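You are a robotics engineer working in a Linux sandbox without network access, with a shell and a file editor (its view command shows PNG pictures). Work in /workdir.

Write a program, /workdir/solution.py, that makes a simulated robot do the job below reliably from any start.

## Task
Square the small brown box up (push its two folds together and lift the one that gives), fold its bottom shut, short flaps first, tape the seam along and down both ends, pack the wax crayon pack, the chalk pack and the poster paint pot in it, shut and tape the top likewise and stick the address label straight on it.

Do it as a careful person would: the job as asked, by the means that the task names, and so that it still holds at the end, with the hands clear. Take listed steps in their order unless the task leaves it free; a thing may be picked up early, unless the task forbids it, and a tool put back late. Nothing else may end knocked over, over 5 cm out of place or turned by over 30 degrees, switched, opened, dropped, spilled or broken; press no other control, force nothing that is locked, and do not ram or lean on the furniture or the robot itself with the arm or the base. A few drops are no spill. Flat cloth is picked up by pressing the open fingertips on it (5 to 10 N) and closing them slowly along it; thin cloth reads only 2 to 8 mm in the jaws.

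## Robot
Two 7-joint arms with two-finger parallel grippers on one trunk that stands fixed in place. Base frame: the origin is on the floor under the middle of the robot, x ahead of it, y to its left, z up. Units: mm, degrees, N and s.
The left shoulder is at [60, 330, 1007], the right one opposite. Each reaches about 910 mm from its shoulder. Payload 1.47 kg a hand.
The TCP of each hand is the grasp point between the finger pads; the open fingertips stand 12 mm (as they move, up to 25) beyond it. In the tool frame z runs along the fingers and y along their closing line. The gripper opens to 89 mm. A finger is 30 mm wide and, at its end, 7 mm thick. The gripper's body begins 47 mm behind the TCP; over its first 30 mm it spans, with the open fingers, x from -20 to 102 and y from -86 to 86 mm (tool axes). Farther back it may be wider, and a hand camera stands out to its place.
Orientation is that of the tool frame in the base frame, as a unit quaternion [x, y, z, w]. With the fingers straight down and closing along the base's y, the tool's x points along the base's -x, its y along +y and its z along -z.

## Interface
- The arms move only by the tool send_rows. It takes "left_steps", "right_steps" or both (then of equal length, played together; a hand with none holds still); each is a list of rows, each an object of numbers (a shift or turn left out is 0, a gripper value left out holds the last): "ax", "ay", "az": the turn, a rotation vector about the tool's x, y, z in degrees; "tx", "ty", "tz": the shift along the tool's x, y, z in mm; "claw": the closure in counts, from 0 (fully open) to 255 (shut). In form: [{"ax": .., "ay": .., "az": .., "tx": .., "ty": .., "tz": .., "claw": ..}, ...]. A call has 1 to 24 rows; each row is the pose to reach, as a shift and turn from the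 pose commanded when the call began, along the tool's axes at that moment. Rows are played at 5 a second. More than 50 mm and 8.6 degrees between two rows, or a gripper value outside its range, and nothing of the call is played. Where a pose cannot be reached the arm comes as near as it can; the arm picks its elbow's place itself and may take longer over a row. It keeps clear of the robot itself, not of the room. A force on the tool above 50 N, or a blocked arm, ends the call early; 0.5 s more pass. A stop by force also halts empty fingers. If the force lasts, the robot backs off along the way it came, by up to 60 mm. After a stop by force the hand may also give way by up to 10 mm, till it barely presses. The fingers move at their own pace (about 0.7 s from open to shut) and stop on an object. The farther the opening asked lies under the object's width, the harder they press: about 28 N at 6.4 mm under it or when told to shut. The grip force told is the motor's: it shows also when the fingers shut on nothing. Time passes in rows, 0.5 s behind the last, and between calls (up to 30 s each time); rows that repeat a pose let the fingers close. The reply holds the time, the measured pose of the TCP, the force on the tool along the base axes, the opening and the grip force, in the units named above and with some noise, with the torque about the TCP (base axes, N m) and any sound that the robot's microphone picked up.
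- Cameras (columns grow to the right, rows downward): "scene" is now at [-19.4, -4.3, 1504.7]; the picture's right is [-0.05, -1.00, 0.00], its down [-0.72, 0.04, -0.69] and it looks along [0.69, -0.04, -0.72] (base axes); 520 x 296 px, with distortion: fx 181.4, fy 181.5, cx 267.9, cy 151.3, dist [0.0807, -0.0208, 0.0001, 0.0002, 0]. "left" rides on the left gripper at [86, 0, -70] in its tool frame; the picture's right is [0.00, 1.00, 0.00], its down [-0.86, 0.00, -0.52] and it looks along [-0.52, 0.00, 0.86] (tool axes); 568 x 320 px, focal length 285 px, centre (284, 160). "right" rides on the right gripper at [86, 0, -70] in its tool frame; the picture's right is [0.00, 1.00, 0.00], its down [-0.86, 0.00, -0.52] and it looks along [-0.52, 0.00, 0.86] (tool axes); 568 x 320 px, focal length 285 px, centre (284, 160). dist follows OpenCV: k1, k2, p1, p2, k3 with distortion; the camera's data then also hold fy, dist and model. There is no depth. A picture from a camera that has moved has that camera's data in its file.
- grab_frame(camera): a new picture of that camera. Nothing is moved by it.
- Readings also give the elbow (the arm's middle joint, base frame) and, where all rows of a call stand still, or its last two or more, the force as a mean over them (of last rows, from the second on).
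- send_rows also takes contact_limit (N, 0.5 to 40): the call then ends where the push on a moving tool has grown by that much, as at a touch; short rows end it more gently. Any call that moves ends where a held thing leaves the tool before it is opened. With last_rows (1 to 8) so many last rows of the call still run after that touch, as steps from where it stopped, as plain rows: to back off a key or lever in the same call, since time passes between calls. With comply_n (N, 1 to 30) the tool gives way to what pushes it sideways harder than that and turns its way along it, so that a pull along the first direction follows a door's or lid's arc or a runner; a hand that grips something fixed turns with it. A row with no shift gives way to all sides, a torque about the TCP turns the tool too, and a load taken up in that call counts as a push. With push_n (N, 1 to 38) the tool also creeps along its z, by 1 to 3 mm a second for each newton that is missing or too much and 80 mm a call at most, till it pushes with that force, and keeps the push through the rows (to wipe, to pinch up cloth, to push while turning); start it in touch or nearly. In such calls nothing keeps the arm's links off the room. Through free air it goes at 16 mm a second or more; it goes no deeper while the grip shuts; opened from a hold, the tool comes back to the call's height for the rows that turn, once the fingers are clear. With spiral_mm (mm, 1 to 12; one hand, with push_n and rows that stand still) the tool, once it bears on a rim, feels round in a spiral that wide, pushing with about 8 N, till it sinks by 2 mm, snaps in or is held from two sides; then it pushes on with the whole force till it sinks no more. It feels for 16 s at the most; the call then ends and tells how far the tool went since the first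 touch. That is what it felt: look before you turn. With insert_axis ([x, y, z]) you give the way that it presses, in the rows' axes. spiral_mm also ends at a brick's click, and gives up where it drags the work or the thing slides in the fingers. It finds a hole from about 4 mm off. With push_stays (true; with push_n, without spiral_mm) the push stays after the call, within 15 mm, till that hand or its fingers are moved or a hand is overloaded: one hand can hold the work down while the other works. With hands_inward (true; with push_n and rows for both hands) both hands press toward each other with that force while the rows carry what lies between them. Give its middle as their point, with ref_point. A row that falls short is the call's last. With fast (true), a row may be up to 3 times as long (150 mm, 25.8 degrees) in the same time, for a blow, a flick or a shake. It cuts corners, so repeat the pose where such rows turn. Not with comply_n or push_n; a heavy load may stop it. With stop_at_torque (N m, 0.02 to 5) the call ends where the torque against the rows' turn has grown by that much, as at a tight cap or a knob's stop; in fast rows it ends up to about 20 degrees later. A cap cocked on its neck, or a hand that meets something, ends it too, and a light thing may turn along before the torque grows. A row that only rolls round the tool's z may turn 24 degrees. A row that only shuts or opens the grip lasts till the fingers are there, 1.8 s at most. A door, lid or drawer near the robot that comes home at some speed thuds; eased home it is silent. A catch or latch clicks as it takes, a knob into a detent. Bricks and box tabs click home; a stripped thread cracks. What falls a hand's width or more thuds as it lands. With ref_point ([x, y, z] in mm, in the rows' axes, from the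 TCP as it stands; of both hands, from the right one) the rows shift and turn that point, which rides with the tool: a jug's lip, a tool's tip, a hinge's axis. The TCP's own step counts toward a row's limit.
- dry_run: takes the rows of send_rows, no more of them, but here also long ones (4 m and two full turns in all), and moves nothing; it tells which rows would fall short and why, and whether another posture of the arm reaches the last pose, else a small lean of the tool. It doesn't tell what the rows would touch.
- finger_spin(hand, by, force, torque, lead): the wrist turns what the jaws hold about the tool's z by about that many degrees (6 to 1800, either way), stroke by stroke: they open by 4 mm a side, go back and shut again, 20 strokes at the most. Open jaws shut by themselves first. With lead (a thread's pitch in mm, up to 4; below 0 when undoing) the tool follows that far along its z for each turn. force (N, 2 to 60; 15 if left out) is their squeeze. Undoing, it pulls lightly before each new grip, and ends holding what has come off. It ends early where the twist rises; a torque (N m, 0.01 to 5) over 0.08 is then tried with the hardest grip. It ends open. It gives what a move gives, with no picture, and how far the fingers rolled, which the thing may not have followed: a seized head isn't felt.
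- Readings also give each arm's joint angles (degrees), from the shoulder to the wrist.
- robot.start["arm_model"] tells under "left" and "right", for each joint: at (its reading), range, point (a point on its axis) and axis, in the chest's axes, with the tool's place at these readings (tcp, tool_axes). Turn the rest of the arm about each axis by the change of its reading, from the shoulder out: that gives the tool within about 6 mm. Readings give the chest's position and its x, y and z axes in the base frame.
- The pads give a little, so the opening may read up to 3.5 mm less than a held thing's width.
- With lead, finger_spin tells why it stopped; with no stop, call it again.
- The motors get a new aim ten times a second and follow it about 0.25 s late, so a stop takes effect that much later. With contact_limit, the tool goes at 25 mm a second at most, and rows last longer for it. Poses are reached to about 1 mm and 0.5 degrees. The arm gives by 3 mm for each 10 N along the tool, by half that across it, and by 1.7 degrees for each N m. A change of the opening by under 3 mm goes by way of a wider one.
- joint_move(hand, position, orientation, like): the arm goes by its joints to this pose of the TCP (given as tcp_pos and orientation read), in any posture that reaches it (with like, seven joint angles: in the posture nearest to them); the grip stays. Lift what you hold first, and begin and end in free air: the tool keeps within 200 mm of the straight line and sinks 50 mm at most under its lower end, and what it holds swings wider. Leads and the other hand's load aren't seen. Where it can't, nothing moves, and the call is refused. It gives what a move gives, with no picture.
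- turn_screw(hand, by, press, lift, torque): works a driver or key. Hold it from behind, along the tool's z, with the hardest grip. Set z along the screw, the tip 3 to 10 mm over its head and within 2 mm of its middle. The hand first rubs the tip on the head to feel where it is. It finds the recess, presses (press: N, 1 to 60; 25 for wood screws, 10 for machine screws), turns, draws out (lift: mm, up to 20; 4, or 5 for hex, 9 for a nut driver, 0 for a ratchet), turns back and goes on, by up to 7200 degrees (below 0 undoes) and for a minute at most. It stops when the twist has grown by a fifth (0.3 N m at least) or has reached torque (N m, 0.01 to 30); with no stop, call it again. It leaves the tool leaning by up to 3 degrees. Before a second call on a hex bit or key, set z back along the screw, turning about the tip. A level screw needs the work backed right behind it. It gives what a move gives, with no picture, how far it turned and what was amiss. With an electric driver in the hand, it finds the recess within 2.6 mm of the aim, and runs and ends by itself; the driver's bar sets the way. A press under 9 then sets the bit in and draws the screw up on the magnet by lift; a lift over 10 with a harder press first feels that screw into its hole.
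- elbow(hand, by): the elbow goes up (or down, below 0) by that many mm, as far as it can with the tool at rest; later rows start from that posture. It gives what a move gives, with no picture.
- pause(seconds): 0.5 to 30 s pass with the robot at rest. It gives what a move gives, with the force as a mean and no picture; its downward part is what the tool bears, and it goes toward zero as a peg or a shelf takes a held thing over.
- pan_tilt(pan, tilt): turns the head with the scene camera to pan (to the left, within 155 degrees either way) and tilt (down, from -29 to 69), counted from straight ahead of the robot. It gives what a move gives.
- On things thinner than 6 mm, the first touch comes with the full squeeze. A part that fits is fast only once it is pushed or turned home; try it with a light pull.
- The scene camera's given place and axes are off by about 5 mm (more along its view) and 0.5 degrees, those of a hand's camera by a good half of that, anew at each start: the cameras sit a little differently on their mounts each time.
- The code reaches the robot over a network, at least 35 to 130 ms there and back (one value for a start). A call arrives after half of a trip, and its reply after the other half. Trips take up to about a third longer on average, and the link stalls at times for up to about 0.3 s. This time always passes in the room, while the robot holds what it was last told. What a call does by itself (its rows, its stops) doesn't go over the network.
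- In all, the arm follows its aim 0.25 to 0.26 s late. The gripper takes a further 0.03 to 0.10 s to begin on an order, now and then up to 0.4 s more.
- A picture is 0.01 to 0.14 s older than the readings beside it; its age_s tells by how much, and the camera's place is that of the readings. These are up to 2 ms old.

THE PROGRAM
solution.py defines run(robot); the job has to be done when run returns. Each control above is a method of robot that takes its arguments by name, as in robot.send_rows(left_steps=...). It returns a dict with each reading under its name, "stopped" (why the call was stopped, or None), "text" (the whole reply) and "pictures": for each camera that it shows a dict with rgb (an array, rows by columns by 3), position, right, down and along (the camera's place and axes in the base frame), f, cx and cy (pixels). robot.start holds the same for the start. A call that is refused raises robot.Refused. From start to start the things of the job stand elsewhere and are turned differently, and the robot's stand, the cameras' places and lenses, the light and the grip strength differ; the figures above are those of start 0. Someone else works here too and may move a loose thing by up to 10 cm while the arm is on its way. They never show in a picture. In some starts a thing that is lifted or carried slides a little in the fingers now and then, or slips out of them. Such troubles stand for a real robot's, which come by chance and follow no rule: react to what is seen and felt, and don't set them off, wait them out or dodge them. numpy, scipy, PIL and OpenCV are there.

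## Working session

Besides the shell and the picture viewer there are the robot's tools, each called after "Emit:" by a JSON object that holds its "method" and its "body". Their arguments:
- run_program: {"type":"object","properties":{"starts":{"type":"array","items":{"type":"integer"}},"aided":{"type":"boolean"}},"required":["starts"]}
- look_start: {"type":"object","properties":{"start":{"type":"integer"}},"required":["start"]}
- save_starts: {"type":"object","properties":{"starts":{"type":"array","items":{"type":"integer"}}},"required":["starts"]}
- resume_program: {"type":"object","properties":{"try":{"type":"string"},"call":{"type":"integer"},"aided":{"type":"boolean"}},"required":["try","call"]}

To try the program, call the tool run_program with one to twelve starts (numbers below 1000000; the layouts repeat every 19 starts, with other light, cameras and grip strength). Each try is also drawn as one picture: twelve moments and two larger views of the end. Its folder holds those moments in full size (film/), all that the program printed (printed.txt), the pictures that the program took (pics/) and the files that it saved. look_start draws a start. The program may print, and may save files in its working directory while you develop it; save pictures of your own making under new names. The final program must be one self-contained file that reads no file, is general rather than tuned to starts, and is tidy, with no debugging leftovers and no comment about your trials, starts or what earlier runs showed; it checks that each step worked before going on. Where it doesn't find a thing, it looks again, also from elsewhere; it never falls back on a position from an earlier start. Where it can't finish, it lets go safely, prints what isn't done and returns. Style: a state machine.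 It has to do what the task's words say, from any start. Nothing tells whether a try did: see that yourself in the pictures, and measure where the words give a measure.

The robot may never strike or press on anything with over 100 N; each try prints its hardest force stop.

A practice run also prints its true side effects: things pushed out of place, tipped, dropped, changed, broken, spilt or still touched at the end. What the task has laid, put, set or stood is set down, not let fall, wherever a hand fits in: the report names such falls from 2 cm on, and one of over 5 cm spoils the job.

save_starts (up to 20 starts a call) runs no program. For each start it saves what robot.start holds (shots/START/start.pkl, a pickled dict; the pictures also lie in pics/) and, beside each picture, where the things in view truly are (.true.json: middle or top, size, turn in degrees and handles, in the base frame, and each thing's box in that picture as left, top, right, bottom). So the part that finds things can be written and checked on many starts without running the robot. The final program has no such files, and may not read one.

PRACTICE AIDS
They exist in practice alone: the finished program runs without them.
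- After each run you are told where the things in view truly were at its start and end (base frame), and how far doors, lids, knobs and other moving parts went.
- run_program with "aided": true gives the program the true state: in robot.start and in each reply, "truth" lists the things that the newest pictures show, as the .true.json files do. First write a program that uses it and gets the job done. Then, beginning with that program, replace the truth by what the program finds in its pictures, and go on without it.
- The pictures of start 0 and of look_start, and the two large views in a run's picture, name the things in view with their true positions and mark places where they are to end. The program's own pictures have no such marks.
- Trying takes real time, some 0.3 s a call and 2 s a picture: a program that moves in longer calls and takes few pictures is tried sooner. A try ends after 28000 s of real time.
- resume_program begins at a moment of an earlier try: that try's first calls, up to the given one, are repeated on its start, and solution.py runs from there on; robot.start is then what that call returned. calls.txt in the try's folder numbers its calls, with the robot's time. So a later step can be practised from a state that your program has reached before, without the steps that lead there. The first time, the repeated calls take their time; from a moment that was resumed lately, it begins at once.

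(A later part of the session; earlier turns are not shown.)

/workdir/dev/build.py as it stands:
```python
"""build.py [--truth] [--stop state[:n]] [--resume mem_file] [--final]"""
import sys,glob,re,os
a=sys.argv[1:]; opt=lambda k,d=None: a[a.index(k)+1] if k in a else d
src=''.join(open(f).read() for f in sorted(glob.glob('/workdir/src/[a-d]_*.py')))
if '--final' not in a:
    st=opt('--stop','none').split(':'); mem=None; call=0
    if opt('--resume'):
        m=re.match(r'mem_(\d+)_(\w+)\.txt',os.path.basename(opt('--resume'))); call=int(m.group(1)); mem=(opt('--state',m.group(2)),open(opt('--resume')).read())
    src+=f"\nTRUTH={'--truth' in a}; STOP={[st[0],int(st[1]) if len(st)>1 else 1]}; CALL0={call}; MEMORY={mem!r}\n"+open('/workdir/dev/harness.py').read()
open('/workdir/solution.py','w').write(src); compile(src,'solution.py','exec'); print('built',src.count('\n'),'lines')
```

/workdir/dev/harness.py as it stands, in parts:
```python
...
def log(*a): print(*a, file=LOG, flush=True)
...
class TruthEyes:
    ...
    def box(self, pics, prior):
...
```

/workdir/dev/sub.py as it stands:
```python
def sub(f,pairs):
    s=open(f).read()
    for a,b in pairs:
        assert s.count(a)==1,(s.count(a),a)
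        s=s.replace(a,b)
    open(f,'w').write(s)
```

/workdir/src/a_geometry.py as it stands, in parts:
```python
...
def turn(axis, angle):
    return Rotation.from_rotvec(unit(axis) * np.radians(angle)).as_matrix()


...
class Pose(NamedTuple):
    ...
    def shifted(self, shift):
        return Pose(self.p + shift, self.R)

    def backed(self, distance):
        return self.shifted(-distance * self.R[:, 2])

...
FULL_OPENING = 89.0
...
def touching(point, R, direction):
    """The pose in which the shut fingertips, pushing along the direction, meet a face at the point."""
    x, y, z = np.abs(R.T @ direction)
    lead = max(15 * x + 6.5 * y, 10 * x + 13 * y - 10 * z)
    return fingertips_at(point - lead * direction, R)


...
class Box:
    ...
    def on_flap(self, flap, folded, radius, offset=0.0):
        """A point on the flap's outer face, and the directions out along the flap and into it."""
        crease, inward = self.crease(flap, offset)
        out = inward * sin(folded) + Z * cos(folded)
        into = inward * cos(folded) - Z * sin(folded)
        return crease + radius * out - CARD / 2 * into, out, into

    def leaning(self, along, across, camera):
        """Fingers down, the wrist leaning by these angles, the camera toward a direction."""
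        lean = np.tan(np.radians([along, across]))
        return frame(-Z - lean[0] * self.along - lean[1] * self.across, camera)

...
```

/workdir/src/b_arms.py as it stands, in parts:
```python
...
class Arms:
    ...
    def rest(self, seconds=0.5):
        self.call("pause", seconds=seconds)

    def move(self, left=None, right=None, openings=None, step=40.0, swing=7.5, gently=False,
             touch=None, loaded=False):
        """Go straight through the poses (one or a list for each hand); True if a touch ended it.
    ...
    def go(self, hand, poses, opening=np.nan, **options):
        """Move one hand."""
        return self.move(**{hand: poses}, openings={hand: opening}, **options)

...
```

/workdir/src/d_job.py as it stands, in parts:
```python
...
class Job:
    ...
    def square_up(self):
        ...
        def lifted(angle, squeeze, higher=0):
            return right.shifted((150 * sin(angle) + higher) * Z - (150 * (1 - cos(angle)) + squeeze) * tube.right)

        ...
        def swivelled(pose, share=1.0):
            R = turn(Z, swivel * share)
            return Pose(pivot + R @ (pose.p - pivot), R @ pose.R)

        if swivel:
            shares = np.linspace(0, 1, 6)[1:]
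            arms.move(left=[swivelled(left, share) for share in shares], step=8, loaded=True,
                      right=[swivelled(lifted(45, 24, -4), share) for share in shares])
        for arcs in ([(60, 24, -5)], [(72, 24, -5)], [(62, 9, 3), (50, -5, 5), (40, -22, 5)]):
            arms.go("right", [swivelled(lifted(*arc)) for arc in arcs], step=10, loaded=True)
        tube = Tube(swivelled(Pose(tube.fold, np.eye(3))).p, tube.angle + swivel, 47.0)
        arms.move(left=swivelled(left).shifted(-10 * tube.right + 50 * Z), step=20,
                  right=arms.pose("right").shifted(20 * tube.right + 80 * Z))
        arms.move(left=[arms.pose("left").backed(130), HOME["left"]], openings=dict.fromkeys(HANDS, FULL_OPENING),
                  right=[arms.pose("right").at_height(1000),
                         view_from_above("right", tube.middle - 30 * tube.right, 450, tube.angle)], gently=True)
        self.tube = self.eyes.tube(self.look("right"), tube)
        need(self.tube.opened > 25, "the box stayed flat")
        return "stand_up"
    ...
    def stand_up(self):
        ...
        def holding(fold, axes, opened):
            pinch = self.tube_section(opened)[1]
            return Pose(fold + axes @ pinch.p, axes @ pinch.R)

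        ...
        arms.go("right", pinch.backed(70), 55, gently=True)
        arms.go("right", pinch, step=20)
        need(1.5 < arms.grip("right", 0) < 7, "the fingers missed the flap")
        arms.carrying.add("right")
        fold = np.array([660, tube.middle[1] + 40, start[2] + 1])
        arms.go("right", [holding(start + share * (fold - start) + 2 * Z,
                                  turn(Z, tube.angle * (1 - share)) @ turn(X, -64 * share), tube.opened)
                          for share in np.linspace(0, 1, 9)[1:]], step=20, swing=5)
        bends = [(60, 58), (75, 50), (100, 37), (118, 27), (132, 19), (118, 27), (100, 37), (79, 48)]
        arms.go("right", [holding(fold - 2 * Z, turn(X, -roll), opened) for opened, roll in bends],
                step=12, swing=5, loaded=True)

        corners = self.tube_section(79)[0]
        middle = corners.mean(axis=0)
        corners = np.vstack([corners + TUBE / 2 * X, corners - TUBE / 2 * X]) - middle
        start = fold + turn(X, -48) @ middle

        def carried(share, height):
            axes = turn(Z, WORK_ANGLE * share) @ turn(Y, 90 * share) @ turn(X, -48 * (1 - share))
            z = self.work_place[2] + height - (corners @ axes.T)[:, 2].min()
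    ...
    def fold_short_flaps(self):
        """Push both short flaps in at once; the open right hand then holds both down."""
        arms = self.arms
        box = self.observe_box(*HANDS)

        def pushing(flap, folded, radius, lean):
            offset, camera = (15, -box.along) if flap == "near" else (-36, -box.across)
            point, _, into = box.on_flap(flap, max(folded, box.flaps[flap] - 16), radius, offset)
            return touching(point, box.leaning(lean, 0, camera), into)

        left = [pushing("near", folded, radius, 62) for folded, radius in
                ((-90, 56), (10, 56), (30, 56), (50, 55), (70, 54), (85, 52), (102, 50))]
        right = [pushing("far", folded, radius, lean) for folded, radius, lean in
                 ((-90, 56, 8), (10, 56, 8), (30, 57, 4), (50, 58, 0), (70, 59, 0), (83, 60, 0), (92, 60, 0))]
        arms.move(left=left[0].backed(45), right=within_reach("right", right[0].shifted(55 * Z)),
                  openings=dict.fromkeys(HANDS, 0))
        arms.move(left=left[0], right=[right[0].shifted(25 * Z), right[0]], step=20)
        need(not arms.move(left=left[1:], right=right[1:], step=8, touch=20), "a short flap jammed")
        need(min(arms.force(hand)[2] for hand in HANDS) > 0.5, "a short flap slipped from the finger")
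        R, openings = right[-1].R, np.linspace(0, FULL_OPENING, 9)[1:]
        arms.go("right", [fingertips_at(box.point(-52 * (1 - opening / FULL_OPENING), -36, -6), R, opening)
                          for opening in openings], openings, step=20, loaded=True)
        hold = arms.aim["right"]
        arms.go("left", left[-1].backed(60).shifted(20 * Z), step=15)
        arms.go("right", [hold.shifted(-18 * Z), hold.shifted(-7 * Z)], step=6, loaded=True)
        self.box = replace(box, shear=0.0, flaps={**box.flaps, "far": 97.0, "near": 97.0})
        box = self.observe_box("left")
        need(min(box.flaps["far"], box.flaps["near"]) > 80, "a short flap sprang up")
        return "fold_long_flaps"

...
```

Emit:
{"method": "run_program", "body": {"starts": [0,1,4,7,9], "aided": true}}

```text
start 0: the program ran to its end; ended at 124 s after 58 calls; force stops 0; side effects: parcel back bottom is still touched; parcel right bottom is still touched; parcel left bottom is still touched; parcel front bottom is still touched; picture: runs/038_start0/film.png
truly, at the start (base frame, mm): small brown box middle [693.0, -188.0, 734.0], turned -94.0 degrees; wax crayon pack middle [578.0, 16.0, 741.0], turned -89.0 degrees; small brown box inside top [649.0, -185.0, 810.0], turned -94.0 degrees; chalk pack middle [627.0, 155.0, 748.0], turned 70.0 degrees; poster paint pot middle [742.0, 216.0, 758.0], turned -159.0 degrees; address label middle [848.0, 35.0, 805.0], turned -92.0 degrees; small brown box front bottom flap middle [605.0, -181.0, 734.0], turned to 0.0 degrees (shut 90.0, open 0.0); small brown box left bottom flap middle [611.0, -147.0, 740.0], turned to 0.0 degrees (shut 90.0, open 0.0); small brown box back bottom flap middle [593.0, -331.0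, 743.0], turned to 0.0 degrees (shut 90.0, open 0.0); small brown box right bottom flap middle [594.0, -366.0, 736.0], turned to -0.0 degrees (shut 90.0, open 0.0); small brown box left wall middle [696.0, -153.0, 740.0], turned to 2.0 degrees (shut 90.0, open 0.0); small brown box back wall middle [682.0, -338.0, 743.0], turned to 178.0 degrees (shut 90.0, open 0.0); small brown box left top flap middle [781.0, -160.0, 740.0], turned to 0.0 degrees (shut 90.0, open 0.0); small brown box front top flap middle [782.0, -195.0, 734.0], turned to 0.0 degrees (shut 90.0, open 0.0); small brown box back top flap middle [770.0, -345.0, 743.0], turned to 0.0 degrees (shut 90.0, open 0.0)
truly, at the end (base frame, mm): small brown box middle [528.0, -227.0, 858.0], turned -16.0 degrees; address label middle [848.0, 35.0, 805.0], turned -92.0 degrees; small brown box left bottom flap middle [498.0, -189.0, 944.0], turned to 2.1 degrees (shut 90.0, open 0.0); small brown box front bottom flap middle [528.0, -229.0, 947.0], turned to -1.1 degrees (shut 90.0, open 0.0); small brown box back bottom flap middle [679.0, -213.0, 948.0], turned to -0.9 degrees (shut 90.0, open 0.0); small brown box right bottom flap middle [709.0, -253.0, 944.0], turned to 1.7 degrees (shut 90.0, open 0.0); small brown box left wall middle [498.0, -187.0, 859.0], turned to 20.4 degrees (shut 90.0, open 0.0); small brown box back wall middle [679.0, -213.0, 859.0], turned to 159.6 degrees (shut 90.0, open 0.0); small brown box right wall middle [709.0, -254.0, 859.0], turned to 20.4 degrees (shut 90.0, open 0.0); small brown box left top flap middle [498.0, -187.0, 774.0], turned to 0.0 degrees (shut 90.0, open 0.0); small brown box front top flap middle [528.0, -228.0, 770.0], turned to -1.2 degrees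 (shut 90.0, open 0.0); small brown box right top flap middle [709.0, -253.0, 774.0], turned to -0.0 degrees (shut 90.0, open 0.0); small brown box back top flap middle [679.0, -213.0, 770.0], turned to -0.4 degrees (shut 90.0, open 0.0); red tape gun middle [708.0, -544.0, 759.0], turned 6.0 degrees; label feeder middle [849.0, 35.0, 767.0], turned -92.0 degrees; box leaflet middle [1044.0, -317.0, 863.0], turned -94.0 degrees
truly, parts that move: small brown box front bottom flap turns from 90 (shut) to 0 (open) degrees: 0 at the start, -1.1 to 0.1 on the way, -1.1 at the end; small brown box left bottom flap turns from 90 (shut) to 0 (open) degrees: 0 at the start, 0 to 2.1 on the way, 2.1 at the end; small brown box back bottom flap turns from 90 (shut) to 0 (open) degrees: 0 at the start, -1.8 to 0.4 on the way, -0.9 at the end; small brown box right bottom flap turns from 90 (shut) to 0 (open) degrees: -0 at the start, -0 to 1.7 on the way, 1.7 at the end; small brown box left wall turns from 90 (shut) to 0 (open) degrees: 2 at the start, 2 to 102.5 on the way, 20.4 at the end; small brown box back wall turns from 90 (shut) to 0 (open) degrees: 178 at the start, 77.6 to 178 on the way, 159.6 at the end; small brown box left top flap turns from 90 (shut) to 0 (open) degrees: 0 at the start, 0 to 0 on the way, 0 at the end; small brown box front top flap turns from 90 (shut) to 0 (open) degrees: 0 at the start, -1.2 to 0.2 on the way, -1.2 at the end
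FAIL fold_short_flaps call 56 [662] Trouble('a short flap jammed')

start 1: the program ran to its end; ended at 128 s after 58 calls; force stops 0; side effects: parcel back bottom is still touched; parcel right bottom is still touched; parcel left bottom is still touched; parcel front bottom is still touched; picture: runs/038_start1/film.png
truly, at the start (base frame, mm): small brown box middle [656.0, -293.0, 734.0], turned -93.0 degrees; wax crayon pack middle [592.0, -68.0, 741.0], turned 75.0 degrees; small brown box inside top [612.0, -290.0, 810.0], turned -93.0 degrees; chalk pack middle [578.0, 50.0, 748.0], turned -8.0 degrees; poster paint pot middle [554.0, 138.0, 758.0], turned -7.0 degrees; address label middle [806.0, -21.0, 805.0], turned -72.0 degrees; small brown box back bottom flap middle [560.0, -438.0, 743.0], turned to 0.0 degrees (shut 90.0, open 0.0); small brown box front bottom flap middle [568.0, -288.0, 734.0], turned to 0.0 degrees (shut 90.0, open 0.0); small brown box left bottom flap middle [574.0, -253.0, 740.0], turned to 0.0 degrees (shut 90.0, open 0.0); small brown box back wall middle [648.0, -443.0, 743.0], turned to 178.0 degrees (shut 90.0, open 0.0); small brown box left wall middle [658.0, -258.0, 740.0], turned to 2.0 degrees (shut 90.0, open 0.0); small brown box back top flap middle [737.0, -447.0, 743.0], turned to 0.0 degrees (shut 90.0, open 0.0); small brown box front top flap middle [745.0, -298.0, 734.0], turned to 0.0 degrees (shut 90.0, open 0.0); small brown box left top flap middle [743.0, -262.0, 740.0], turned to 0.0 degrees (shut 90.0, open 0.0); red tape gun middle [703.0, -668.0, 759.0], turned 11.0 degrees; label feeder middle [807.0, -21.0, 767.0], turned -72.0 degrees
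truly, at the end (base frame, mm): small brown box middle [526.0, -247.0, 859.0], turned -16.0 degrees; wax crayon pack middle [592.0, -68.0, 741.0], turned 75.0 degrees; chalk pack middle [578.0, 50.0, 748.0], turned -8.0 degrees; poster paint pot middle [554.0, 138.0, 758.0], turned -7.0 degrees; address label middle [806.0, -21.0, 805.0], turned -72.0 degrees; small brown box left bottom flap middle [496.0, -210.0, 944.0], turned to 2.1 degrees (shut 90.0, open 0.0); small brown box front bottom flap middle [526.0, -248.0, 947.0], turned to -0.9 degrees (shut 90.0, open 0.0); small brown box back bottom flap middle [677.0, -234.0, 948.0], turned to -0.7 degrees (shut 90.0, open 0.0); small brown box right bottom flap middle [708.0, -272.0, 943.0], turned to 1.8 degrees (shut 90.0, open 0.0); small brown box left wall middle [496.0, -209.0, 859.0], turned to 19.6 degrees (shut 90.0, open 0.0); small brown box back wall middle [677.0, -234.0, 859.0], turned to 160.4 degrees (shut 90.0, open 0.0); small brown box right wall middle [708.0, -272.0, 859.0], turned to 19.6 degrees (shut 90.0, open 0.0); small brown box left top flap middle [496.0, -208.0, 774.0], turned to 0.0 degrees (shut 90.0, open 0.0); small brown box front top flap middle [526.0, -248.0, 770.0], turned to -1.0 degrees (shut 90.0, open 0.0); small brown box right top flap middle [708.0, -272.0, 774.0], turned to -0.0 degrees (shut 90.0, open 0.0); small brown box back top flap middle [677.0, -233.0, 770.0], turned to -1.0 degrees (shut 90.0, open 0.0)
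truly, parts that move: small brown box back bottom flap turns from 90 (shut) to 0 (open) degrees: 0 at the start, -1.8 to 0.4 on the way, -0.7 at the end; small brown box front bottom flap turns from 90 (shut) to 0 (open) degrees: 0 at the start, -0.9 to 0.1 on the way, -0.9 at the end; small brown box left bottom flap turns from 90 (shut) to 0 (open) degrees: 0 at the start, 0 to 2.1 on the way, 2.1 at the end; small brown box back wall turns from 90 (shut) to 0 (open) degrees: 178 at the start, 80 to 178 on the way, 160.4 at the end; small brown box left wall turns from 90 (shut) to 0 (open) degrees: 2 at the start, 2 to 100 on the way, 19.6 at the end; small brown box back top flap turns from 90 (shut) to 0 (open) degrees: 0 at the start, -1 to 0.3 on the way, -1 at the end; small brown box front top flap turns from 90 (shut) to 0 (open) degrees: 0 at the start, -1 to 0.1 on the way, -1 at the end; small brown box left top flap turns from 90 (shut) to 0 (open) degrees: 0 at the start, 0 to 0 on the way, 0 at the end
FAIL fold_short_flaps call 56 [662] Trouble('a short flap jammed')

start 4: the program ran to its end; ended at 128 s after 59 calls; force stops 0; side effects: parcel back bottom is still touched; parcel right bottom is still touched; parcel left bottom is still touched; parcel front bottom is still touched; picture: runs/038_start4/film.png
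truly, at the start (base frame, mm): wax crayon pack middle [555.0, 53.0, 741.0], turned 115.0 degrees; small brown box inside top [605.0, -299.0, 810.0], turned -59.0 degrees; chalk pack middle [743.0, 209.0, 748.0], turned -41.0 degrees; poster paint pot middle [639.0, -38.0, 758.0], turned -5.0 degrees; address label middle [685.0, 70.0, 805.0], turned -91.0 degrees; small brown box left bottom flap middle [553.0, -289.0, 740.0], turned to 0.0 degrees (shut 90.0, open 0.0); small brown box front bottom flap middle [567.0, -322.0, 734.0], turned to 0.0 degrees (shut 90.0, open 0.0); small brown box back bottom flap middle [645.0, -450.0, 743.0], turned to 0.0 degrees (shut 90.0, open 0.0); small brown box left wall middle [625.0, -246.0, 740.0], turned to 2.0 degrees (shut 90.0, open 0.0); small brown box back wall middle [721.0, -404.0, 743.0], turned to 178.0 degrees (shut 90.0, open 0.0); small brown box left top flap middle [698.0, -202.0, 740.0], turned to 0.0 degrees (shut 90.0, open 0.0); small brown box front top flap middle [720.0, -230.0, 734.0], turned to 0.0 degrees (shut 90.0, open 0.0); small brown box back top flap middle [797.0, -358.0, 743.0], turned to 0.0 degrees (shut 90.0, open 0.0); red tape gun middle [706.0, -617.0, 759.0], turned 0.0 degrees
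truly, at the end (base frame, mm): small brown box middle [526.0, -247.0, 859.0], turned -15.0 degrees; poster paint pot middle [639.0, -38.0, 758.0], turned -5.0 degrees; address label middle [685.0, 70.0, 805.0], turned -91.0 degrees; small brown box left bottom flap middle [495.0, -210.0, 944.0], turned to 2.2 degrees (shut 90.0, open 0.0); small brown box front bottom flap middle [526.0, -247.0, 947.0], turned to -1.1 degrees (shut 90.0, open 0.0); small brown box back bottom flap middle [677.0, -232.0, 947.0], turned to -0.9 degrees (shut 90.0, open 0.0); small brown box right bottom flap middle [708.0, -269.0, 943.0], turned to 1.8 degrees (shut 90.0, open 0.0); small brown box left wall middle [495.0, -208.0, 859.0], turned to 19.6 degrees (shut 90.0, open 0.0); small brown box back wall middle [677.0, -232.0, 859.0], turned to 160.4 degrees (shut 90.0, open 0.0); small brown box right wall middle [708.0, -270.0, 858.0], turned to 19.6 degrees (shut 90.0, open 0.0); small brown box left top flap middle [495.0, -208.0, 774.0], turned to 0.0 degrees (shut 90.0, open 0.0); small brown box front top flap middle [526.0, -247.0, 770.0], turned to -1.3 degrees (shut 90.0, open 0.0); small brown box right top flap middle [708.0, -270.0, 774.0], turned to -0.0 degrees (shut 90.0, open 0.0); small brown box back top flap middle [677.0, -231.0, 770.0], turned to -0.4 degrees (shut 90.0, open 0.0); label feeder middle [686.0, 70.0, 767.0], turned -91.0 degrees; red tape gun middle [706.0, -617.0, 759.0], turned 0.0 degrees
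truly, parts that move: small brown box left bottom flap turns from 90 (shut) to 0 (open) degrees: 0 at the start, 0 to 2.2 on the way, 2.2 at the end; small brown box front bottom flap turns from 90 (shut) to 0 (open) degrees: 0 at the start, -1.2 to 0.1 on the way, -1.1 at the end; small brown box back bottom flap turns from 90 (shut) to 0 (open) degrees: 0 at the start, -1.8 to 0.4 on the way, -0.9 at the end; small brown box left wall turns from 90 (shut) to 0 (open) degrees: 2 at the start, 2 to 97.7 on the way, 19.6 at the end; small brown box back wall turns from 90 (shut) to 0 (open) degrees: 178 at the start, 82.3 to 178 on the way, 160.4 at the end; small brown box left top flap turns from 90 (shut) to 0 (open) degrees: 0 at the start, 0 to 0 on the way, 0 at the end; small brown box front top flap turns from 90 (shut) to 0 (open) degrees: 0 at the start, -1.3 to 0.2 on the way, -1.3 at the end; small brown box back top flap turns from 90 (shut) to 0 (open) degrees: 0 at the start, -0.4 to 0 on the way, -0.4 at the end
FAIL fold_short_flaps call 57 [662] Trouble('a short flap jammed')

start 7: the program ran to its end; ended at 126 s after 59 calls; force stops 0; side effects: parcel back bottom is still touched; parcel right bottom is still touched; parcel left bottom is still touched; parcel front bottom is still touched; picture: runs/038_start7/film.png
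truly, at the start (base frame, mm): small brown box middle [664.0, -192.0, 734.0], turned -80.0 degrees; wax crayon pack middle [692.0, 10.0, 741.0], turned -84.0 degrees; small brown box inside top [620.0, -199.0, 810.0], turned -80.0 degrees; chalk pack middle [654.0, 100.0, 748.0], turned 76.0 degrees; poster paint pot middle [763.0, 204.0, 758.0], turned 111.0 degrees; address label middle [875.0, 45.0, 805.0], turned -94.0 degrees; small brown box left bottom flap middle [575.0, -172.0, 740.0], turned to 0.0 degrees (shut 90.0, open 0.0); small brown box front bottom flap middle [577.0, -207.0, 734.0], turned to 0.0 degrees (shut 90.0, open 0.0); small brown box back bottom flap middle [603.0, -355.0, 743.0], turned to 0.0 degrees (shut 90.0, open 0.0); small brown box left wall middle [658.0, -157.0, 740.0], turned to 2.0 degrees (shut 90.0, open 0.0); small brown box back wall middle [690.0, -339.0, 743.0], turned to 178.0 degrees (shut 90.0, open 0.0)
truly, at the end (base frame, mm): small brown box middle [530.0, -232.0, 857.0], turned -15.0 degrees; wax crayon pack middle [692.0, 10.0, 741.0], turned -84.0 degrees; address label middle [875.0, 45.0, 805.0], turned -94.0 degrees; small brown box left bottom flap middle [496.0, -193.0, 941.0], turned to 1.6 degrees (shut 90.0, open 0.0); small brown box front bottom flap middle [527.0, -233.0, 946.0], turned to -0.9 degrees (shut 90.0, open 0.0); small brown box back bottom flap middle [677.0, -212.0, 951.0], turned to -0.8 degrees (shut 90.0, open 0.0); small brown box right bottom flap middle [708.0, -251.0, 948.0], turned to 2.0 degrees (shut 90.0, open 0.0); small brown box left wall middle [499.0, -192.0, 856.0], turned to 21.0 degrees (shut 90.0, open 0.0); small brown box back wall middle [680.0, -213.0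, 862.0], turned to 159.0 degrees (shut 90.0, open 0.0); small brown box right wall middle [711.0, -253.0, 863.0], turned to 21.0 degrees (shut 90.0, open 0.0); small brown box left top flap middle [501.0, -193.0, 771.0], turned to 0.0 degrees (shut 90.0, open 0.0); small brown box front top flap middle [533.0, -234.0, 768.0], turned to -1.0 degrees (shut 90.0, open 0.0); small brown box right top flap middle [714.0, -254.0, 779.0], turned to -0.0 degrees (shut 90.0, open 0.0); small brown box back top flap middle [683.0, -213.0, 773.0], turned to -0.6 degrees (shut 90.0, open 0.0); red tape gun middle [779.0, -549.0, 759.0], turned 20.0 degrees; label feeder middle [876.0, 45.0, 767.0], turned -94.0 degrees
truly, parts that move: small brown box left bottom flap turns from 90 (shut) to 0 (open) degrees: 0 at the start, 0 to 1.6 on the way, 1.6 at the end; small brown box front bottom flap turns from 90 (shut) to 0 (open) degrees: 0 at the start, -0.9 to 0.1 on the way, -0.9 at the end; small brown box back bottom flap turns from 90 (shut) to 0 (open) degrees: 0 at the start, -1.7 to 0.4 on the way, -0.8 at the end; small brown box left wall turns from 90 (shut) to 0 (open) degrees: 2 at the start, 2 to 97.9 on the way, 21 at the end; small brown box back wall turns from 90 (shut) to 0 (open) degrees: 178 at the start, 82.1 to 178 on the way, 159 at the end; small brown box back top flap turns from 90 (shut) to 0 (open) degrees: 0 at the start, -0.6 to 0.5 on the way, -0.6 at the end; small brown box front top flap turns from 90 (shut) to 0 (open) degrees: 0 at the start, -1 to 0.2 on the way, -1 at the end; small brown box left top flap turns from 90 (shut) to 0 (open) degrees: 0 at the start, 0 to 0 on the way, 0 at the end
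FAIL fold_short_flaps call 57 [662] Trouble('a short flap jammed')

start 9: the program ran to its end; ended at 127 s after 58 calls; force stops 0; side effects: parcel back bottom is still touched; parcel right bottom is still touched; parcel left bottom is still touched; parcel front bottom is still touched; picture: runs/038_start9/film.png
truly, at the start (base frame, mm): wax crayon pack middle [599.0, -77.0, 741.0], turned -131.0 degrees; small brown box inside top [599.0, -285.0, 810.0], turned -103.0 degrees; chalk pack middle [576.0, 17.0, 748.0], turned -90.0 degrees; poster paint pot middle [671.0, 133.0, 758.0], turned 75.0 degrees; address label middle [847.0, -72.0, 805.0], turned -122.0 degrees; small brown box back bottom flap middle [522.0, -421.0, 743.0], turned to 0.0 degrees (shut 90.0, open 0.0); small brown box back wall middle [608.0, -441.0, 743.0], turned to 178.0 degrees (shut 90.0, open 0.0); small brown box front bottom flap middle [556.0, -275.0, 734.0], turned to 0.0 degrees (shut 90.0, open 0.0); small brown box left bottom flap middle [568.0, -242.0, 740.0], turned to 0.0 degrees (shut 90.0, open 0.0); small brown box back top flap middle [695.0, -462.0, 743.0], turned to 0.0 degrees (shut 90.0, open 0.0); small brown box left wall middle [651.0, -261.0, 740.0], turned to 2.0 degrees (shut 90.0, open 0.0); small brown box front top flap middle [729.0, -316.0, 734.0], turned to 0.0 degrees (shut 90.0, open 0.0); small brown box left top flap middle [734.0, -281.0, 740.0], turned to 0.0 degrees (shut 90.0, open 0.0)
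truly, at the end (base frame, mm): small brown box middle [528.0, -248.0, 859.0], turned -16.0 degrees; wax crayon pack middle [599.0, -77.0, 741.0], turned -131.0 degrees; chalk pack middle [576.0, 17.0, 748.0], turned -90.0 degrees; poster paint pot middle [671.0, 133.0, 758.0], turned 75.0 degrees; address label middle [847.0, -72.0, 805.0], turned -122.0 degrees; small brown box left bottom flap middle [497.0, -211.0, 943.0], turned to 1.8 degrees (shut 90.0, open 0.0); small brown box front bottom flap middle [527.0, -248.0, 947.0], turned to -0.9 degrees (shut 90.0, open 0.0); small brown box back bottom flap middle [678.0, -234.0, 947.0], turned to -0.6 degrees (shut 90.0, open 0.0); small brown box right bottom flap middle [709.0, -271.0, 943.0], turned to 1.7 degrees (shut 90.0, open 0.0); small brown box left wall middle [497.0, -209.0, 859.0], turned to 19.3 degrees (shut 90.0, open 0.0); small brown box back wall middle [678.0, -234.0, 859.0], turned to 160.7 degrees (shut 90.0, open 0.0); small brown box right wall middle [709.0, -272.0, 858.0], turned to 19.3 degrees (shut 90.0, open 0.0); small brown box left top flap middle [497.0, -209.0, 774.0], turned to 0.0 degrees (shut 90.0, open 0.0); small brown box front top flap middle [527.0, -248.0, 770.0], turned to -1.2 degrees (shut 90.0, open 0.0); small brown box right top flap middle [709.0, -272.0, 774.0], turned to -0.0 degrees (shut 90.0, open 0.0); small brown box back top flap middle [678.0, -233.0, 770.0], turned to -1.0 degrees (shut 90.0, open 0.0)
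truly, parts that move: small brown box back bottom flap turns from 90 (shut) to 0 (open) degrees: 0 at the start, -1.7 to 0.6 on the way, -0.6 at the end; small brown box back wall turns from 90 (shut) to 0 (open) degrees: 178 at the start, 78.7 to 178 on the way, 160.7 at the end; small brown box front bottom flap turns from 90 (shut) to 0 (open) degrees: 0 at the start, -1 to 0.1 on the way, -0.9 at the end; small brown box left bottom flap turns from 90 (shut) to 0 (open) degrees: 0 at the start, 0 to 1.8 on the way, 1.8 at the end; small brown box back top flap turns from 90 (shut) to 0 (open) degrees: 0 at the start, -1 to 0.3 on the way, -1 at the end; small brown box left wall turns from 90 (shut) to 0 (open) degrees: 2 at the start, 2 to 101.3 on the way, 19.3 at the end; small brown box front top flap turns from 90 (shut) to 0 (open) degrees: 0 at the start, -1.2 to 0.2 on the way, -1.2 at the end; small brown box left top flap turns from 90 (shut) to 0 (open) degrees: 0 at the start, 0 to 0 on the way, 0 at the end
FAIL fold_short_flaps call 56 [662] Trouble('a short flap jammed')
```

```bash
cd /workdir && cat > dev/lg.sh <<'E'
#!/bin/bash
# lg.sh run from to [J]: compact log
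if [ -z "$4" ]; then F='s/ J( -?[0-9]+){7}//g'; else F='s/zzzz//'; fi
awk -v a=$2 -v b=$3 '($1+0>=a && $1+0<=b) || (/^=====/ && $3+0>=a && $3+0<=b)' /workdir/runs/$1/log.txt | sed -E "$F" | sed -E 's/ -0 / 0 /g' | cut -c1-${W:-230}
E
chmod +x dev/lg.sh; dev/lg.sh 038_start0 26 58
```

```text
26 L562 t52 |r 648 -444 760 F -2 -14 1 w0 |(l F 1 11 2) | box[697 -176 734] y-95 t0 rw=2
27 L566 t54 |r 647 -433 760 F -3 -21 0 w0 |(l F 3 20 3) | box[700 -165 734] y-96 t0 rw=2
28 L567 t57 |r 648 -428 793 F -3 -19 3 w0 |(l F 2 21 4) | box[700 -165 734] y-96 t0 rw=15
29 L568 t60 |r 653 -396 864 F -1 -6 3 w0 |(l F 4 16 2) | box[699 -171 734] y-96 t0 rw=46
30 L582 t61 |r 654 -369 888 F -1 -10 4 w0 |(l F 0 14 3) | box[696 -181 734] y-96 t0 rw=64
31 L582 t62 |r 657 -332 897 F -1 -3 0 w0 | box[688 -239 734] y-94 t0 rw=102
32 L582 t66 |r 648 -445 860 F -1 0 0 w0 | box[694 -196 734] y-95 t0 rw=40
33 L584 t68 |l 696 -59 811 F 0 0 0 w0 |r 649 -465 941 F 0 0 -1 w0 | box[694 -196 734] y-95 t0 rw=40
34 L586 t73 |l 472 349 1049 F 0 -1 1 w89 |r 651 -235 1077 F -1 -1 0 w89 | box[694 -196 734] y-95 t0 rw=40
35 L586 t74 |l 468 359 1052 F 0 -0 0 w89 |r 651 -229 1078 F 0 -0 0 w89 | box[694 -196 734] y-95 t0 rw=40
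36 LOOK v036_square_up_r box[694 -196 734] y-95 t0
===== stand_up 36
37 L611 t76 |r 479 -471 1051 F 1 0 1 w89 | box[694 -196 734] y-95 t0
38 L612 t79 |r 497 -206 1020 F 0 0 0 w89 | box[694 -196 734] y-95 t0
39 L613 t81 |r 515 -219 835 F 0 1 1 w55 | box[694 -196 734] y-95 t0
40 L614 t82 |r 571 -258 834 F -1 0 0 w55 | box[694 -196 734] y-95 t0
41 L615 t84 |r 571 -259 834 F 1 0 0 w4 | box[694 -196 734] y-95 t0
42 L618 t88 |r 545 -223 948 F 0 1 -1 w4 | box[661 -293 841] y-92 t64
43 L622 t92 |r 544 -185 907 F -1 0 0 w4 | box[659 -306 815] y-91 t48
44 L635 t98 |r 630 -183 1035 F 0 0 -0 w4 | box[555 -259 885] y-35 t75
45 L635 t99 |r 644 -156 987 F 0 0 0 w4 | box[550 -258 865] y-34 t88
46 L636 t101 |r 644 -157 976 F 1 0 1 w4 | box[547 -260 859] y-34 t90 TOUCH
47 L637 t102 |r 644 -157 976 F -1 -1 0 w40 | box[549 -260 858] y-34 t90
48 L638 t103 |r 616 -139 1032 F 0 0 -1 w40 | box[549 -260 858] y-34 t90
49 L640 t107 |r 439 -561 1081 F 0 1 0 w40 | box[549 -260 858] y-34 t90
50 L641 t111 |r 440 -560 1080 F 0 -0 0 w40 | box[549 -260 858] y-34 t90
===== fold_short_flaps 50
51 L648 t116 |l 443 -113 1039 F 0 0 0 w89 |r 562 -329 1121 F 0 1 0 w89 | box[549 -260 858] y-34 t90
52 LOOK v052_fold_short_flaps_l box[549 -260 858] y-34 t90 rw=64
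53 LOOK v053_fold_short_flaps_r box[549 -260 858] y-34 t90 rw=64
54 L659 t117 |l 462 -101 989 F 0 -0 0 w0 |r 695 -316 1039 F 0 0 0 w0 | box[549 -260 858] y-34 t90 rw=64
55 L661 t119 |l 493 -123 966 F 0 -1 -1 w0 |r 693 -311 980 F 1 -1 0 w0 | box[549 -260 858] y-34 t90 rw=64
56 L662 t124 |l 555 -163 948 F -1 2 -1 w0 |r 637 -275 968 F 1 -3 0 w0 | box[528 -227 858] y-17 t90 rw=20 TOUCH
57 LOOK v057_fold_short_flaps_l box[528 -227 858] y-17 t90 rw=20
58 LOOK v058_fold_short_flaps_r box[528 -227 858] y-17 t90 rw=20
```

```bash
cd /workdir && grep -n "132" dev/e*.py | cut -c1-200 | head; for r in runs/01[5-9]_start16 runs/02[0-2]_start16; do grep -H "rw=1[0-9][0-9]\|lw=1[0-9][0-9]" $r/printed.txt | head -8 | cut -c1-170; done
```

```text
runs/015_start16/printed.txt:105 t69 |r 582 -200 914 F 0 0 2 w4 | box[678, -292, 795] y-89 t34 rw=102
runs/015_start16/printed.txt:120 t70 |r 585 -199 882 F -1 1 2 w4 | box[681, -303, 782] y-89 t26 rw=118
runs/015_start16/printed.txt:135 t72 |r 584 -199 848 F 1 1 1 w4 | box[680, -311, 766] y-89 t17 rw=134
runs/015_start16/printed.txt:150 t73 |r 587 -204 842 F -2 -1 5 w4 | box[681, -307, 751] y-91 t9 bb=4 lb=-2 rw=135
runs/015_start16/printed.txt:135 t75 |r 582 -199 847 F 1 1 -0 w4 | box[679, -311, 767] y-88 t17 rw=134
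runs/015_start16/printed.txt:120 t76 |r 582 -200 880 F 0 0 -0 w4 | box[678, -304, 782] y-89 t26 rw=119
runs/015_start16/printed.txt:105 t77 |r 581 -199 912 F 0 0 0 w4 | box[677, -294, 796] y-88 t35 rw=103
runs/016_start16/printed.txt:held t90 |r 584 -199 849 F -0 -0 2 w4 | box[683, -309, 767] y-88 t17 rw=134
```

```bash
cd /workdir && cut -c1-170 runs/016_start16/printed.txt | head -22; echo; cut -c1-150 runs/015_start16/printed.txt | sed -n 4,24p
```

```text
held t90 |r 584 -199 849 F -0 -0 2 w4 | box[683, -309, 767] y-88 t17 rw=134
back t93 |r 581 -200 986 F -0 0 -0 w4 | box[671, -290, 851] y-85 t58 rw=73
wait t99 |r 581 -201 986 F 0 -0 -0 w4 | box[672, -290, 851] y-85 t58 rw=72
up t105 |r 703 -180 967 F 0 0 -2 w4 | box[584, -282, 867] y-30 t87 bb=-2 rw=79
[ -8  48  42  56 -30  85  56]
down t107 |r 704 -179 956 F -1 -0 1 w4 | box[583, -284, 863] y-30 t90 rw=79
open t108 |r 704 -180 956 F -0 -0 0 w40 | box[582, -283, 858] y-30 t90 rw=79
SHORT right ['right hand out of reach, approached as far as the arm can: row 3 (row 3: the arm is stretched; short by 39.0 mm and 0.0 degrees)']
off t109 |r 704 -181 1039 F 0 -0 -1 w40 | box[582, -283, 858] y-30 t90 rw=79
 {'centre': [582.0, -283.0, 858.0]}
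 inside {}
 back bottom flap {'centre': [683.0, -167.0, 947.0], 'axis': [0.87, -0.5, 0.0], 'pivot': [682.0, -167.0, 909.0], 'now': -0.6}
 right bottom flap {'centre': [729.0, -282.0, 943.0], 'axis': [-0.66, -0.75, 0.0], 'pivot': [729.0, -282.0, 905.0], 'now': 0.0}
 back wall {'centre': [682.0, -167.0, 858.0], 'axis': [0.0, 0.0, 1.0], 'pivot': [777.0, -224.0, 858.0], 'now': 101.0}
 front bottom flap {'centre': [582.0, -283.0, 947.0], 'axis': [-0.87, 0.5, 0.0], 'pivot': [582.0, -283.0, 909.0], 'now': 0.1}
 left bottom flap {'centre': [536.0, -169.0, 943.0], 'axis': [0.66, 0.75, 0.0], 'pivot': [536.0, -169.0, 905.0], 'now': 0.4}
 right wall {'centre': [729.0, -281.0, 858.0], 'axis': [0.0, 0.0, 1.0], 'pivot': [678.0, -337.0, 858.0], 'now': 79.0}
 left wall {'centre': [536.0, -169.0, 858.0], 'axis': [0.0, 0.0, 1.0], 'pivot': [586.0, -113.0, 858.0], 'now': 79.0}
 right top flap {'centre': [729.0, -282.0, 774.0], 'axis': [0.66, 0.75, 0.0], 'pivot': [729.0, -282.0, 812.0], 'now': 0.0}
 front top flap {'centre': [582.0, -283.0, 770.0], 'axis': [0.87, -0.5, 0.0], 'pivot': [582.0, -283.0, 808.0], 'now': 0.5}
 left top flap {'centre': [536.0, -169.0, 774.0], 'axis': [-0.66, -0.75, 0.0], 'pivot': [536.0, -169.0, 812.0], 'now': -0.0}

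[-66 103  62 142 -31 -80   5]
pinch t61 |r 581 -321 851 F 0 1 -0 w4 | box[674, -203, 734] y-89 t0 rw=49
rolled t65 |r 582 -199 1003 F 0 -0 -2 w4 | box[672, -262, 848] y-88 t64 rw=53
[-29  49  65 141  18 -95 -18]
60 t66 |r 583 -200 988 F 0 0 -0 w4 | box[674, -248, 828] y-88 t59 rw=53
   T [0.03, -0.03, -0.01]
75 t67 |r 583 -200 967 F -1 1 1 w4 | box[678, -263, 818] y-89 t50 rw=69
   T [0.09, -0.1, 0.04]
90 t68 |r 583 -200 942 F 0 1 2 w4 | box[680, -277, 807] y-89 t42 rw=86
   T [0.21, -0.16, 0.04]
105 t69 |r 582 -200 914 F 0 0 2 w4 | box[678, -292, 795] y-89 t34 rw=102
   T [0.16, -0.14, 0.06]
120 t70 |r 585 -199 882 F -1 1 2 w4 | box[681, -303, 782] y-89 t26 rw=118
   T [0.07, -0.09, 0.07]
135 t72 |r 584 -199 848 F 1 1 1 w4 | box[680, -311, 766] y-89 t17 rw=134
   T [0.03, -0.1, 0.01]
STOP stopped in row 3 (right hand): the force on the tool passed its limit at 54
150 t73 |r 587 -204 842 F -2 -1 5 w4 | box[681, -307, 751] y-91 t9 bb=4 lb=-2 rw=135
   T [-0.07, -0.13, -0.04]
135 t75 |r 582 -199 847 F 1 1 -0 w4 | box[679, -311, 767] y-88 t17 rw=134
120 t76 |r 582 -200 880 F 0 0 -0 w4 | box[678, -304, 782] y-89 t26 rw=119
```

```bash
cd /workdir && grep -n -B8 -A3 "'held'" dev/e1[01].py | cut -c1-220; cat runs/016_start16/calls.txt | tail -22 | cut -c1-100 | head -14
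```

```text
dev/e11.py-1-def run(robot):
dev/e11.py-2-    b=Bot(robot); b.snap('scene')
dev/e11.py-3-    A2=np.array([582,-200,736.5])
dev/e11.py:4:    b.take(robot.pause(seconds=20)); rep(b,'held','r')
dev/e11.py-5-    dual(b,[dict(right=bendpose(A2,a,pre=1)) for a in(120,105,90,75,60)],step=15); rep(b,'back','r')
dev/e11.py-6-    b.take(robot.pause(seconds=5)); rep(b,'wait','r')
dev/e11.py-7-    R0=np.column_stack([-Y,-Z,X])
35 55.5 s send_rows
36 55.6 s grab_frame
37 55.8 s grab_frame
38 57.4 s send_rows
39 58.7 s send_rows
40 62.5 s send_rows
41 63.5 s send_rows
42 64.5 s send_rows
43 65.8 s send_rows
44 67.0 s send_rows
45 68.2 s send_rows
46 69.4 s send_rows
47 69.5 s grab_frame
48 90.2 s pause
```

```bash
cd /workdir && python - <<'E'
import sys; sys.path.insert(0,'dev')
from sub import sub
sub('src/d_job.py',[
("""        for arcs in ([(60, 24, -5)], [(72, 24, -5)], [(62, 9, 3), (50, -5, 5), (40, -22, 5)]):
            arms.go("right", [swivelled(lifted(*arc)) for arc in arcs], step=10, loaded=True)
""","""        for arcs in ([(60, 24, -5), (72, 24, -5)], [(62, 9, 3), (50, -5, 5), (40, -22, 5)]):
            arms.go("right", [swivelled(lifted(*arc)) for arc in arcs], step=10, loaded=True)
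            arms.rest(4)
"""),
("""        bends = [(60, 58), (75, 50), (100, 37), (118, 27), (132, 19), (118, 27), (100, 37), (79, 48)]
        arms.go("right", [holding(fold - 2 * Z, turn(X, -roll), opened) for opened, roll in bends],
                step=12, swing=5, loaded=True)
""","""        bends = [holding(fold - 2 * Z, turn(X, -roll), opened)
                 for opened, roll in ((60, 58), (79, 48), (100, 37), (118, 27), (133, 18))]
        arms.go("right", bends, step=12, swing=5, loaded=True)
        arms.rest(25)                   # the creases take a set only in time
        arms.go("right", bends[3:0:-1], step=12, swing=5, loaded=True)
"""),
("""        def pushing(flap, folded, radius, lean):
            offset, camera = (15, -box.along) if flap == "near" else (-36, -box.across)
            point, _, into = box.on_flap(flap, max(folded, box.flaps[flap] - 16), radius, offset)
            return touching(point, box.leaning(lean, 0, camera), into)

        left = [pushing("near", folded, radius, 62) for folded, radius in
                ((-90, 56), (10, 56), (30, 56), (50, 55), (70, 54), (85, 52), (102, 50))]
        right = [pushing("far", folded, radius, lean) for folded, radius, lean in
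                 ((-90, 56, 8), (10, 56, 8), (30, 57, 4), (50, 58, 0), (70, 59, 0), (83, 60, 0), (92, 60, 0))]
""","""        def pushing(flap, folded, radius, offset, lean):
            stage = replace(box, shear=box.shear * np.clip(1 - folded / 50, 0, 1))
            point, _, into = stage.on_flap(flap, max(folded, box.flaps[flap] - 16), radius, offset)
            return touching(point, box.leaning(lean, 0, -box.along if flap == "near" else -box.across), into)

        # The two pushes are offset so that they square the box too.
        left = [pushing("near", folded, radius, -10, 62) for folded, radius in
                ((-90, 56), (10, 56), (30, 56), (50, 55), (70, 54), (85, 52), (102, 50))]
        right = [pushing("far", folded, radius, 20, lean) for folded, radius, lean in
                 ((-90, 56, 8), (10, 56, 8), (30, 57, 4), (50, 58, 0), (70, 59, 0), (83, 60, 0), (92, 60, 0))]
"""),
("""        R, openings = right[-1].R, np.linspace(0, FULL_OPENING, 9)[1:]
""","""        left, right = pushing("near", 102, 50, 15, 62), pushing("far", 92, 60, -36, 0)
        arms.move(left=left, right=right, step=8, loaded=True)
        R, openings = right.R, np.linspace(0, FULL_OPENING, 9)[1:]
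"""),
("""arms.go("left", left[-1].backed(60).shifted(20 * Z), step=15)""","""arms.go("left", left.backed(60).shifted(20 * Z), step=15)"""),
])
E
python dev/build.py --truth
```

```text
built 1163 lines
```

Emit:
{"method": "run_program", "body": {"starts": [0], "aided": true}}

```text
start 0: the program ran to its end; ended at 335 s after 137 calls; force stops 0; side effects: parcel back bottom is still touched; parcel front bottom is still touched; parcel front top is still touched; picture: runs/039_start0/film.png
truly, at the start (base frame, mm): small brown box middle [693.0, -188.0, 734.0], turned -94.0 degrees; wax crayon pack middle [578.0, 16.0, 741.0], turned -89.0 degrees; small brown box inside top [649.0, -185.0, 810.0], turned -94.0 degrees; chalk pack middle [627.0, 155.0, 748.0], turned 70.0 degrees; poster paint pot middle [742.0, 216.0, 758.0], turned -159.0 degrees; address label middle [848.0, 35.0, 805.0], turned -92.0 degrees; small brown box front bottom flap middle [605.0, -181.0, 734.0], turned to 0.0 degrees (shut 90.0, open 0.0); small brown box left bottom flap middle [611.0, -147.0, 740.0], turned to 0.0 degrees (shut 90.0, open 0.0); small brown box back bottom flap middle [593.0, -331.0, 743.0], turned to 0.0 degrees (shut 90.0, open 0.0); small brown box right bottom flap middle [594.0, -366.0, 736.0], turned to -0.0 degrees (shut 90.0, open 0.0); small brown box left wall middle [696.0, -153.0, 740.0], turned to 2.0 degrees (shut 90.0, open 0.0); small brown box back wall middle [682.0, -338.0, 743.0], turned to 178.0 degrees (shut 90.0, open 0.0); small brown box left top flap middle [781.0, -160.0, 740.0], turned to 0.0 degrees (shut 90.0, open 0.0); small brown box front top flap middle [782.0, -195.0, 734.0], turned to 0.0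 degrees (shut 90.0, open 0.0); small brown box back top flap middle [770.0, -345.0, 743.0], turned to 0.0 degrees (shut 90.0, open 0.0)
truly, at the end (base frame, mm): small brown box middle [600.0, -304.0, 858.0], turned -28.0 degrees; wax crayon pack middle [578.0, 16.0, 741.0], turned -89.0 degrees; small brown box inside top [637.0, -237.0, 903.0], turned -28.0 degrees; chalk pack middle [627.0, 155.0, 748.0], turned 70.0 degrees; poster paint pot middle [742.0, 216.0, 758.0], turned -159.0 degrees; address label middle [848.0, 35.0, 805.0], turned -92.0 degrees; small brown box front bottom flap middle [618.0, -271.0, 909.0], turned to 90.3 degrees (shut 90.0, open 0.0); small brown box back bottom flap middle [651.0, -201.0, 909.0], turned to 90.3 degrees (shut 90.0, open 0.0); small brown box right bottom flap middle [699.0, -272.0, 905.0], turned to 90.0 degrees (shut 90.0, open 0.0); small brown box left bottom flap middle [570.0, -200.0, 905.0], turned to 90.0 degrees (shut 90.0, open 0.0); small brown box left top flap middle [537.0, -183.0, 773.0], turned to 1.4 degrees (shut 90.0, open 0.0); small brown box right wall middle [733.0, -289.0, 858.0], turned to 91.6 degrees (shut 90.0, open 0.0); small brown box front top flap middle [600.0, -304.0, 770.0], turned to 0.7 degrees (shut 90.0, open 0.0); small brown box left wall middle [536.0, -182.0, 858.0], turned to 91.6 degrees (shut 90.0, open 0.0); red tape gun middle [710.0, -544.0, 759.0], turned 6.0 degrees; label feeder middle [849.0, 35.0, 767.0], turned -92.0 degrees
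truly, parts that move: small brown box front bottom flap turns from 90 (shut) to 0 (open) degrees: 0 at the start, -1.5 to 90.3 on the way, 90.3 at the end; small brown box left bottom flap turns from 90 (shut) to 0 (open) degrees: 0 at the start, 0 to 97 on the way, 90 at the end; small brown box back bottom flap turns from 90 (shut) to 0 (open) degrees: 0 at the start, -1.9 to 90.3 on the way, 90.3 at the end; small brown box right bottom flap turns from 90 (shut) to 0 (open) degrees: -0 at the start, -0 to 95.9 on the way, 90 at the end; small brown box left wall turns from 90 (shut) to 0 (open) degrees: 2 at the start, 2 to 132.9 on the way, 91.6 at the end; small brown box back wall turns from 90 (shut) to 0 (open) degrees: 178 at the start, 47.1 to 178 on the way, 88.4 at the end; small brown box left top flap turns from 90 (shut) to 0 (open) degrees: 0 at the start, 0 to 2.3 on the way, 1.4 at the end; small brown box front top flap turns from 90 (shut) to 0 (open) degrees: 0 at the start, -2.9 to 2.9 on the way, 0.7 at the end
FAIL turn_over call 135 [843] Trouble('the fingers missed the flap')
```

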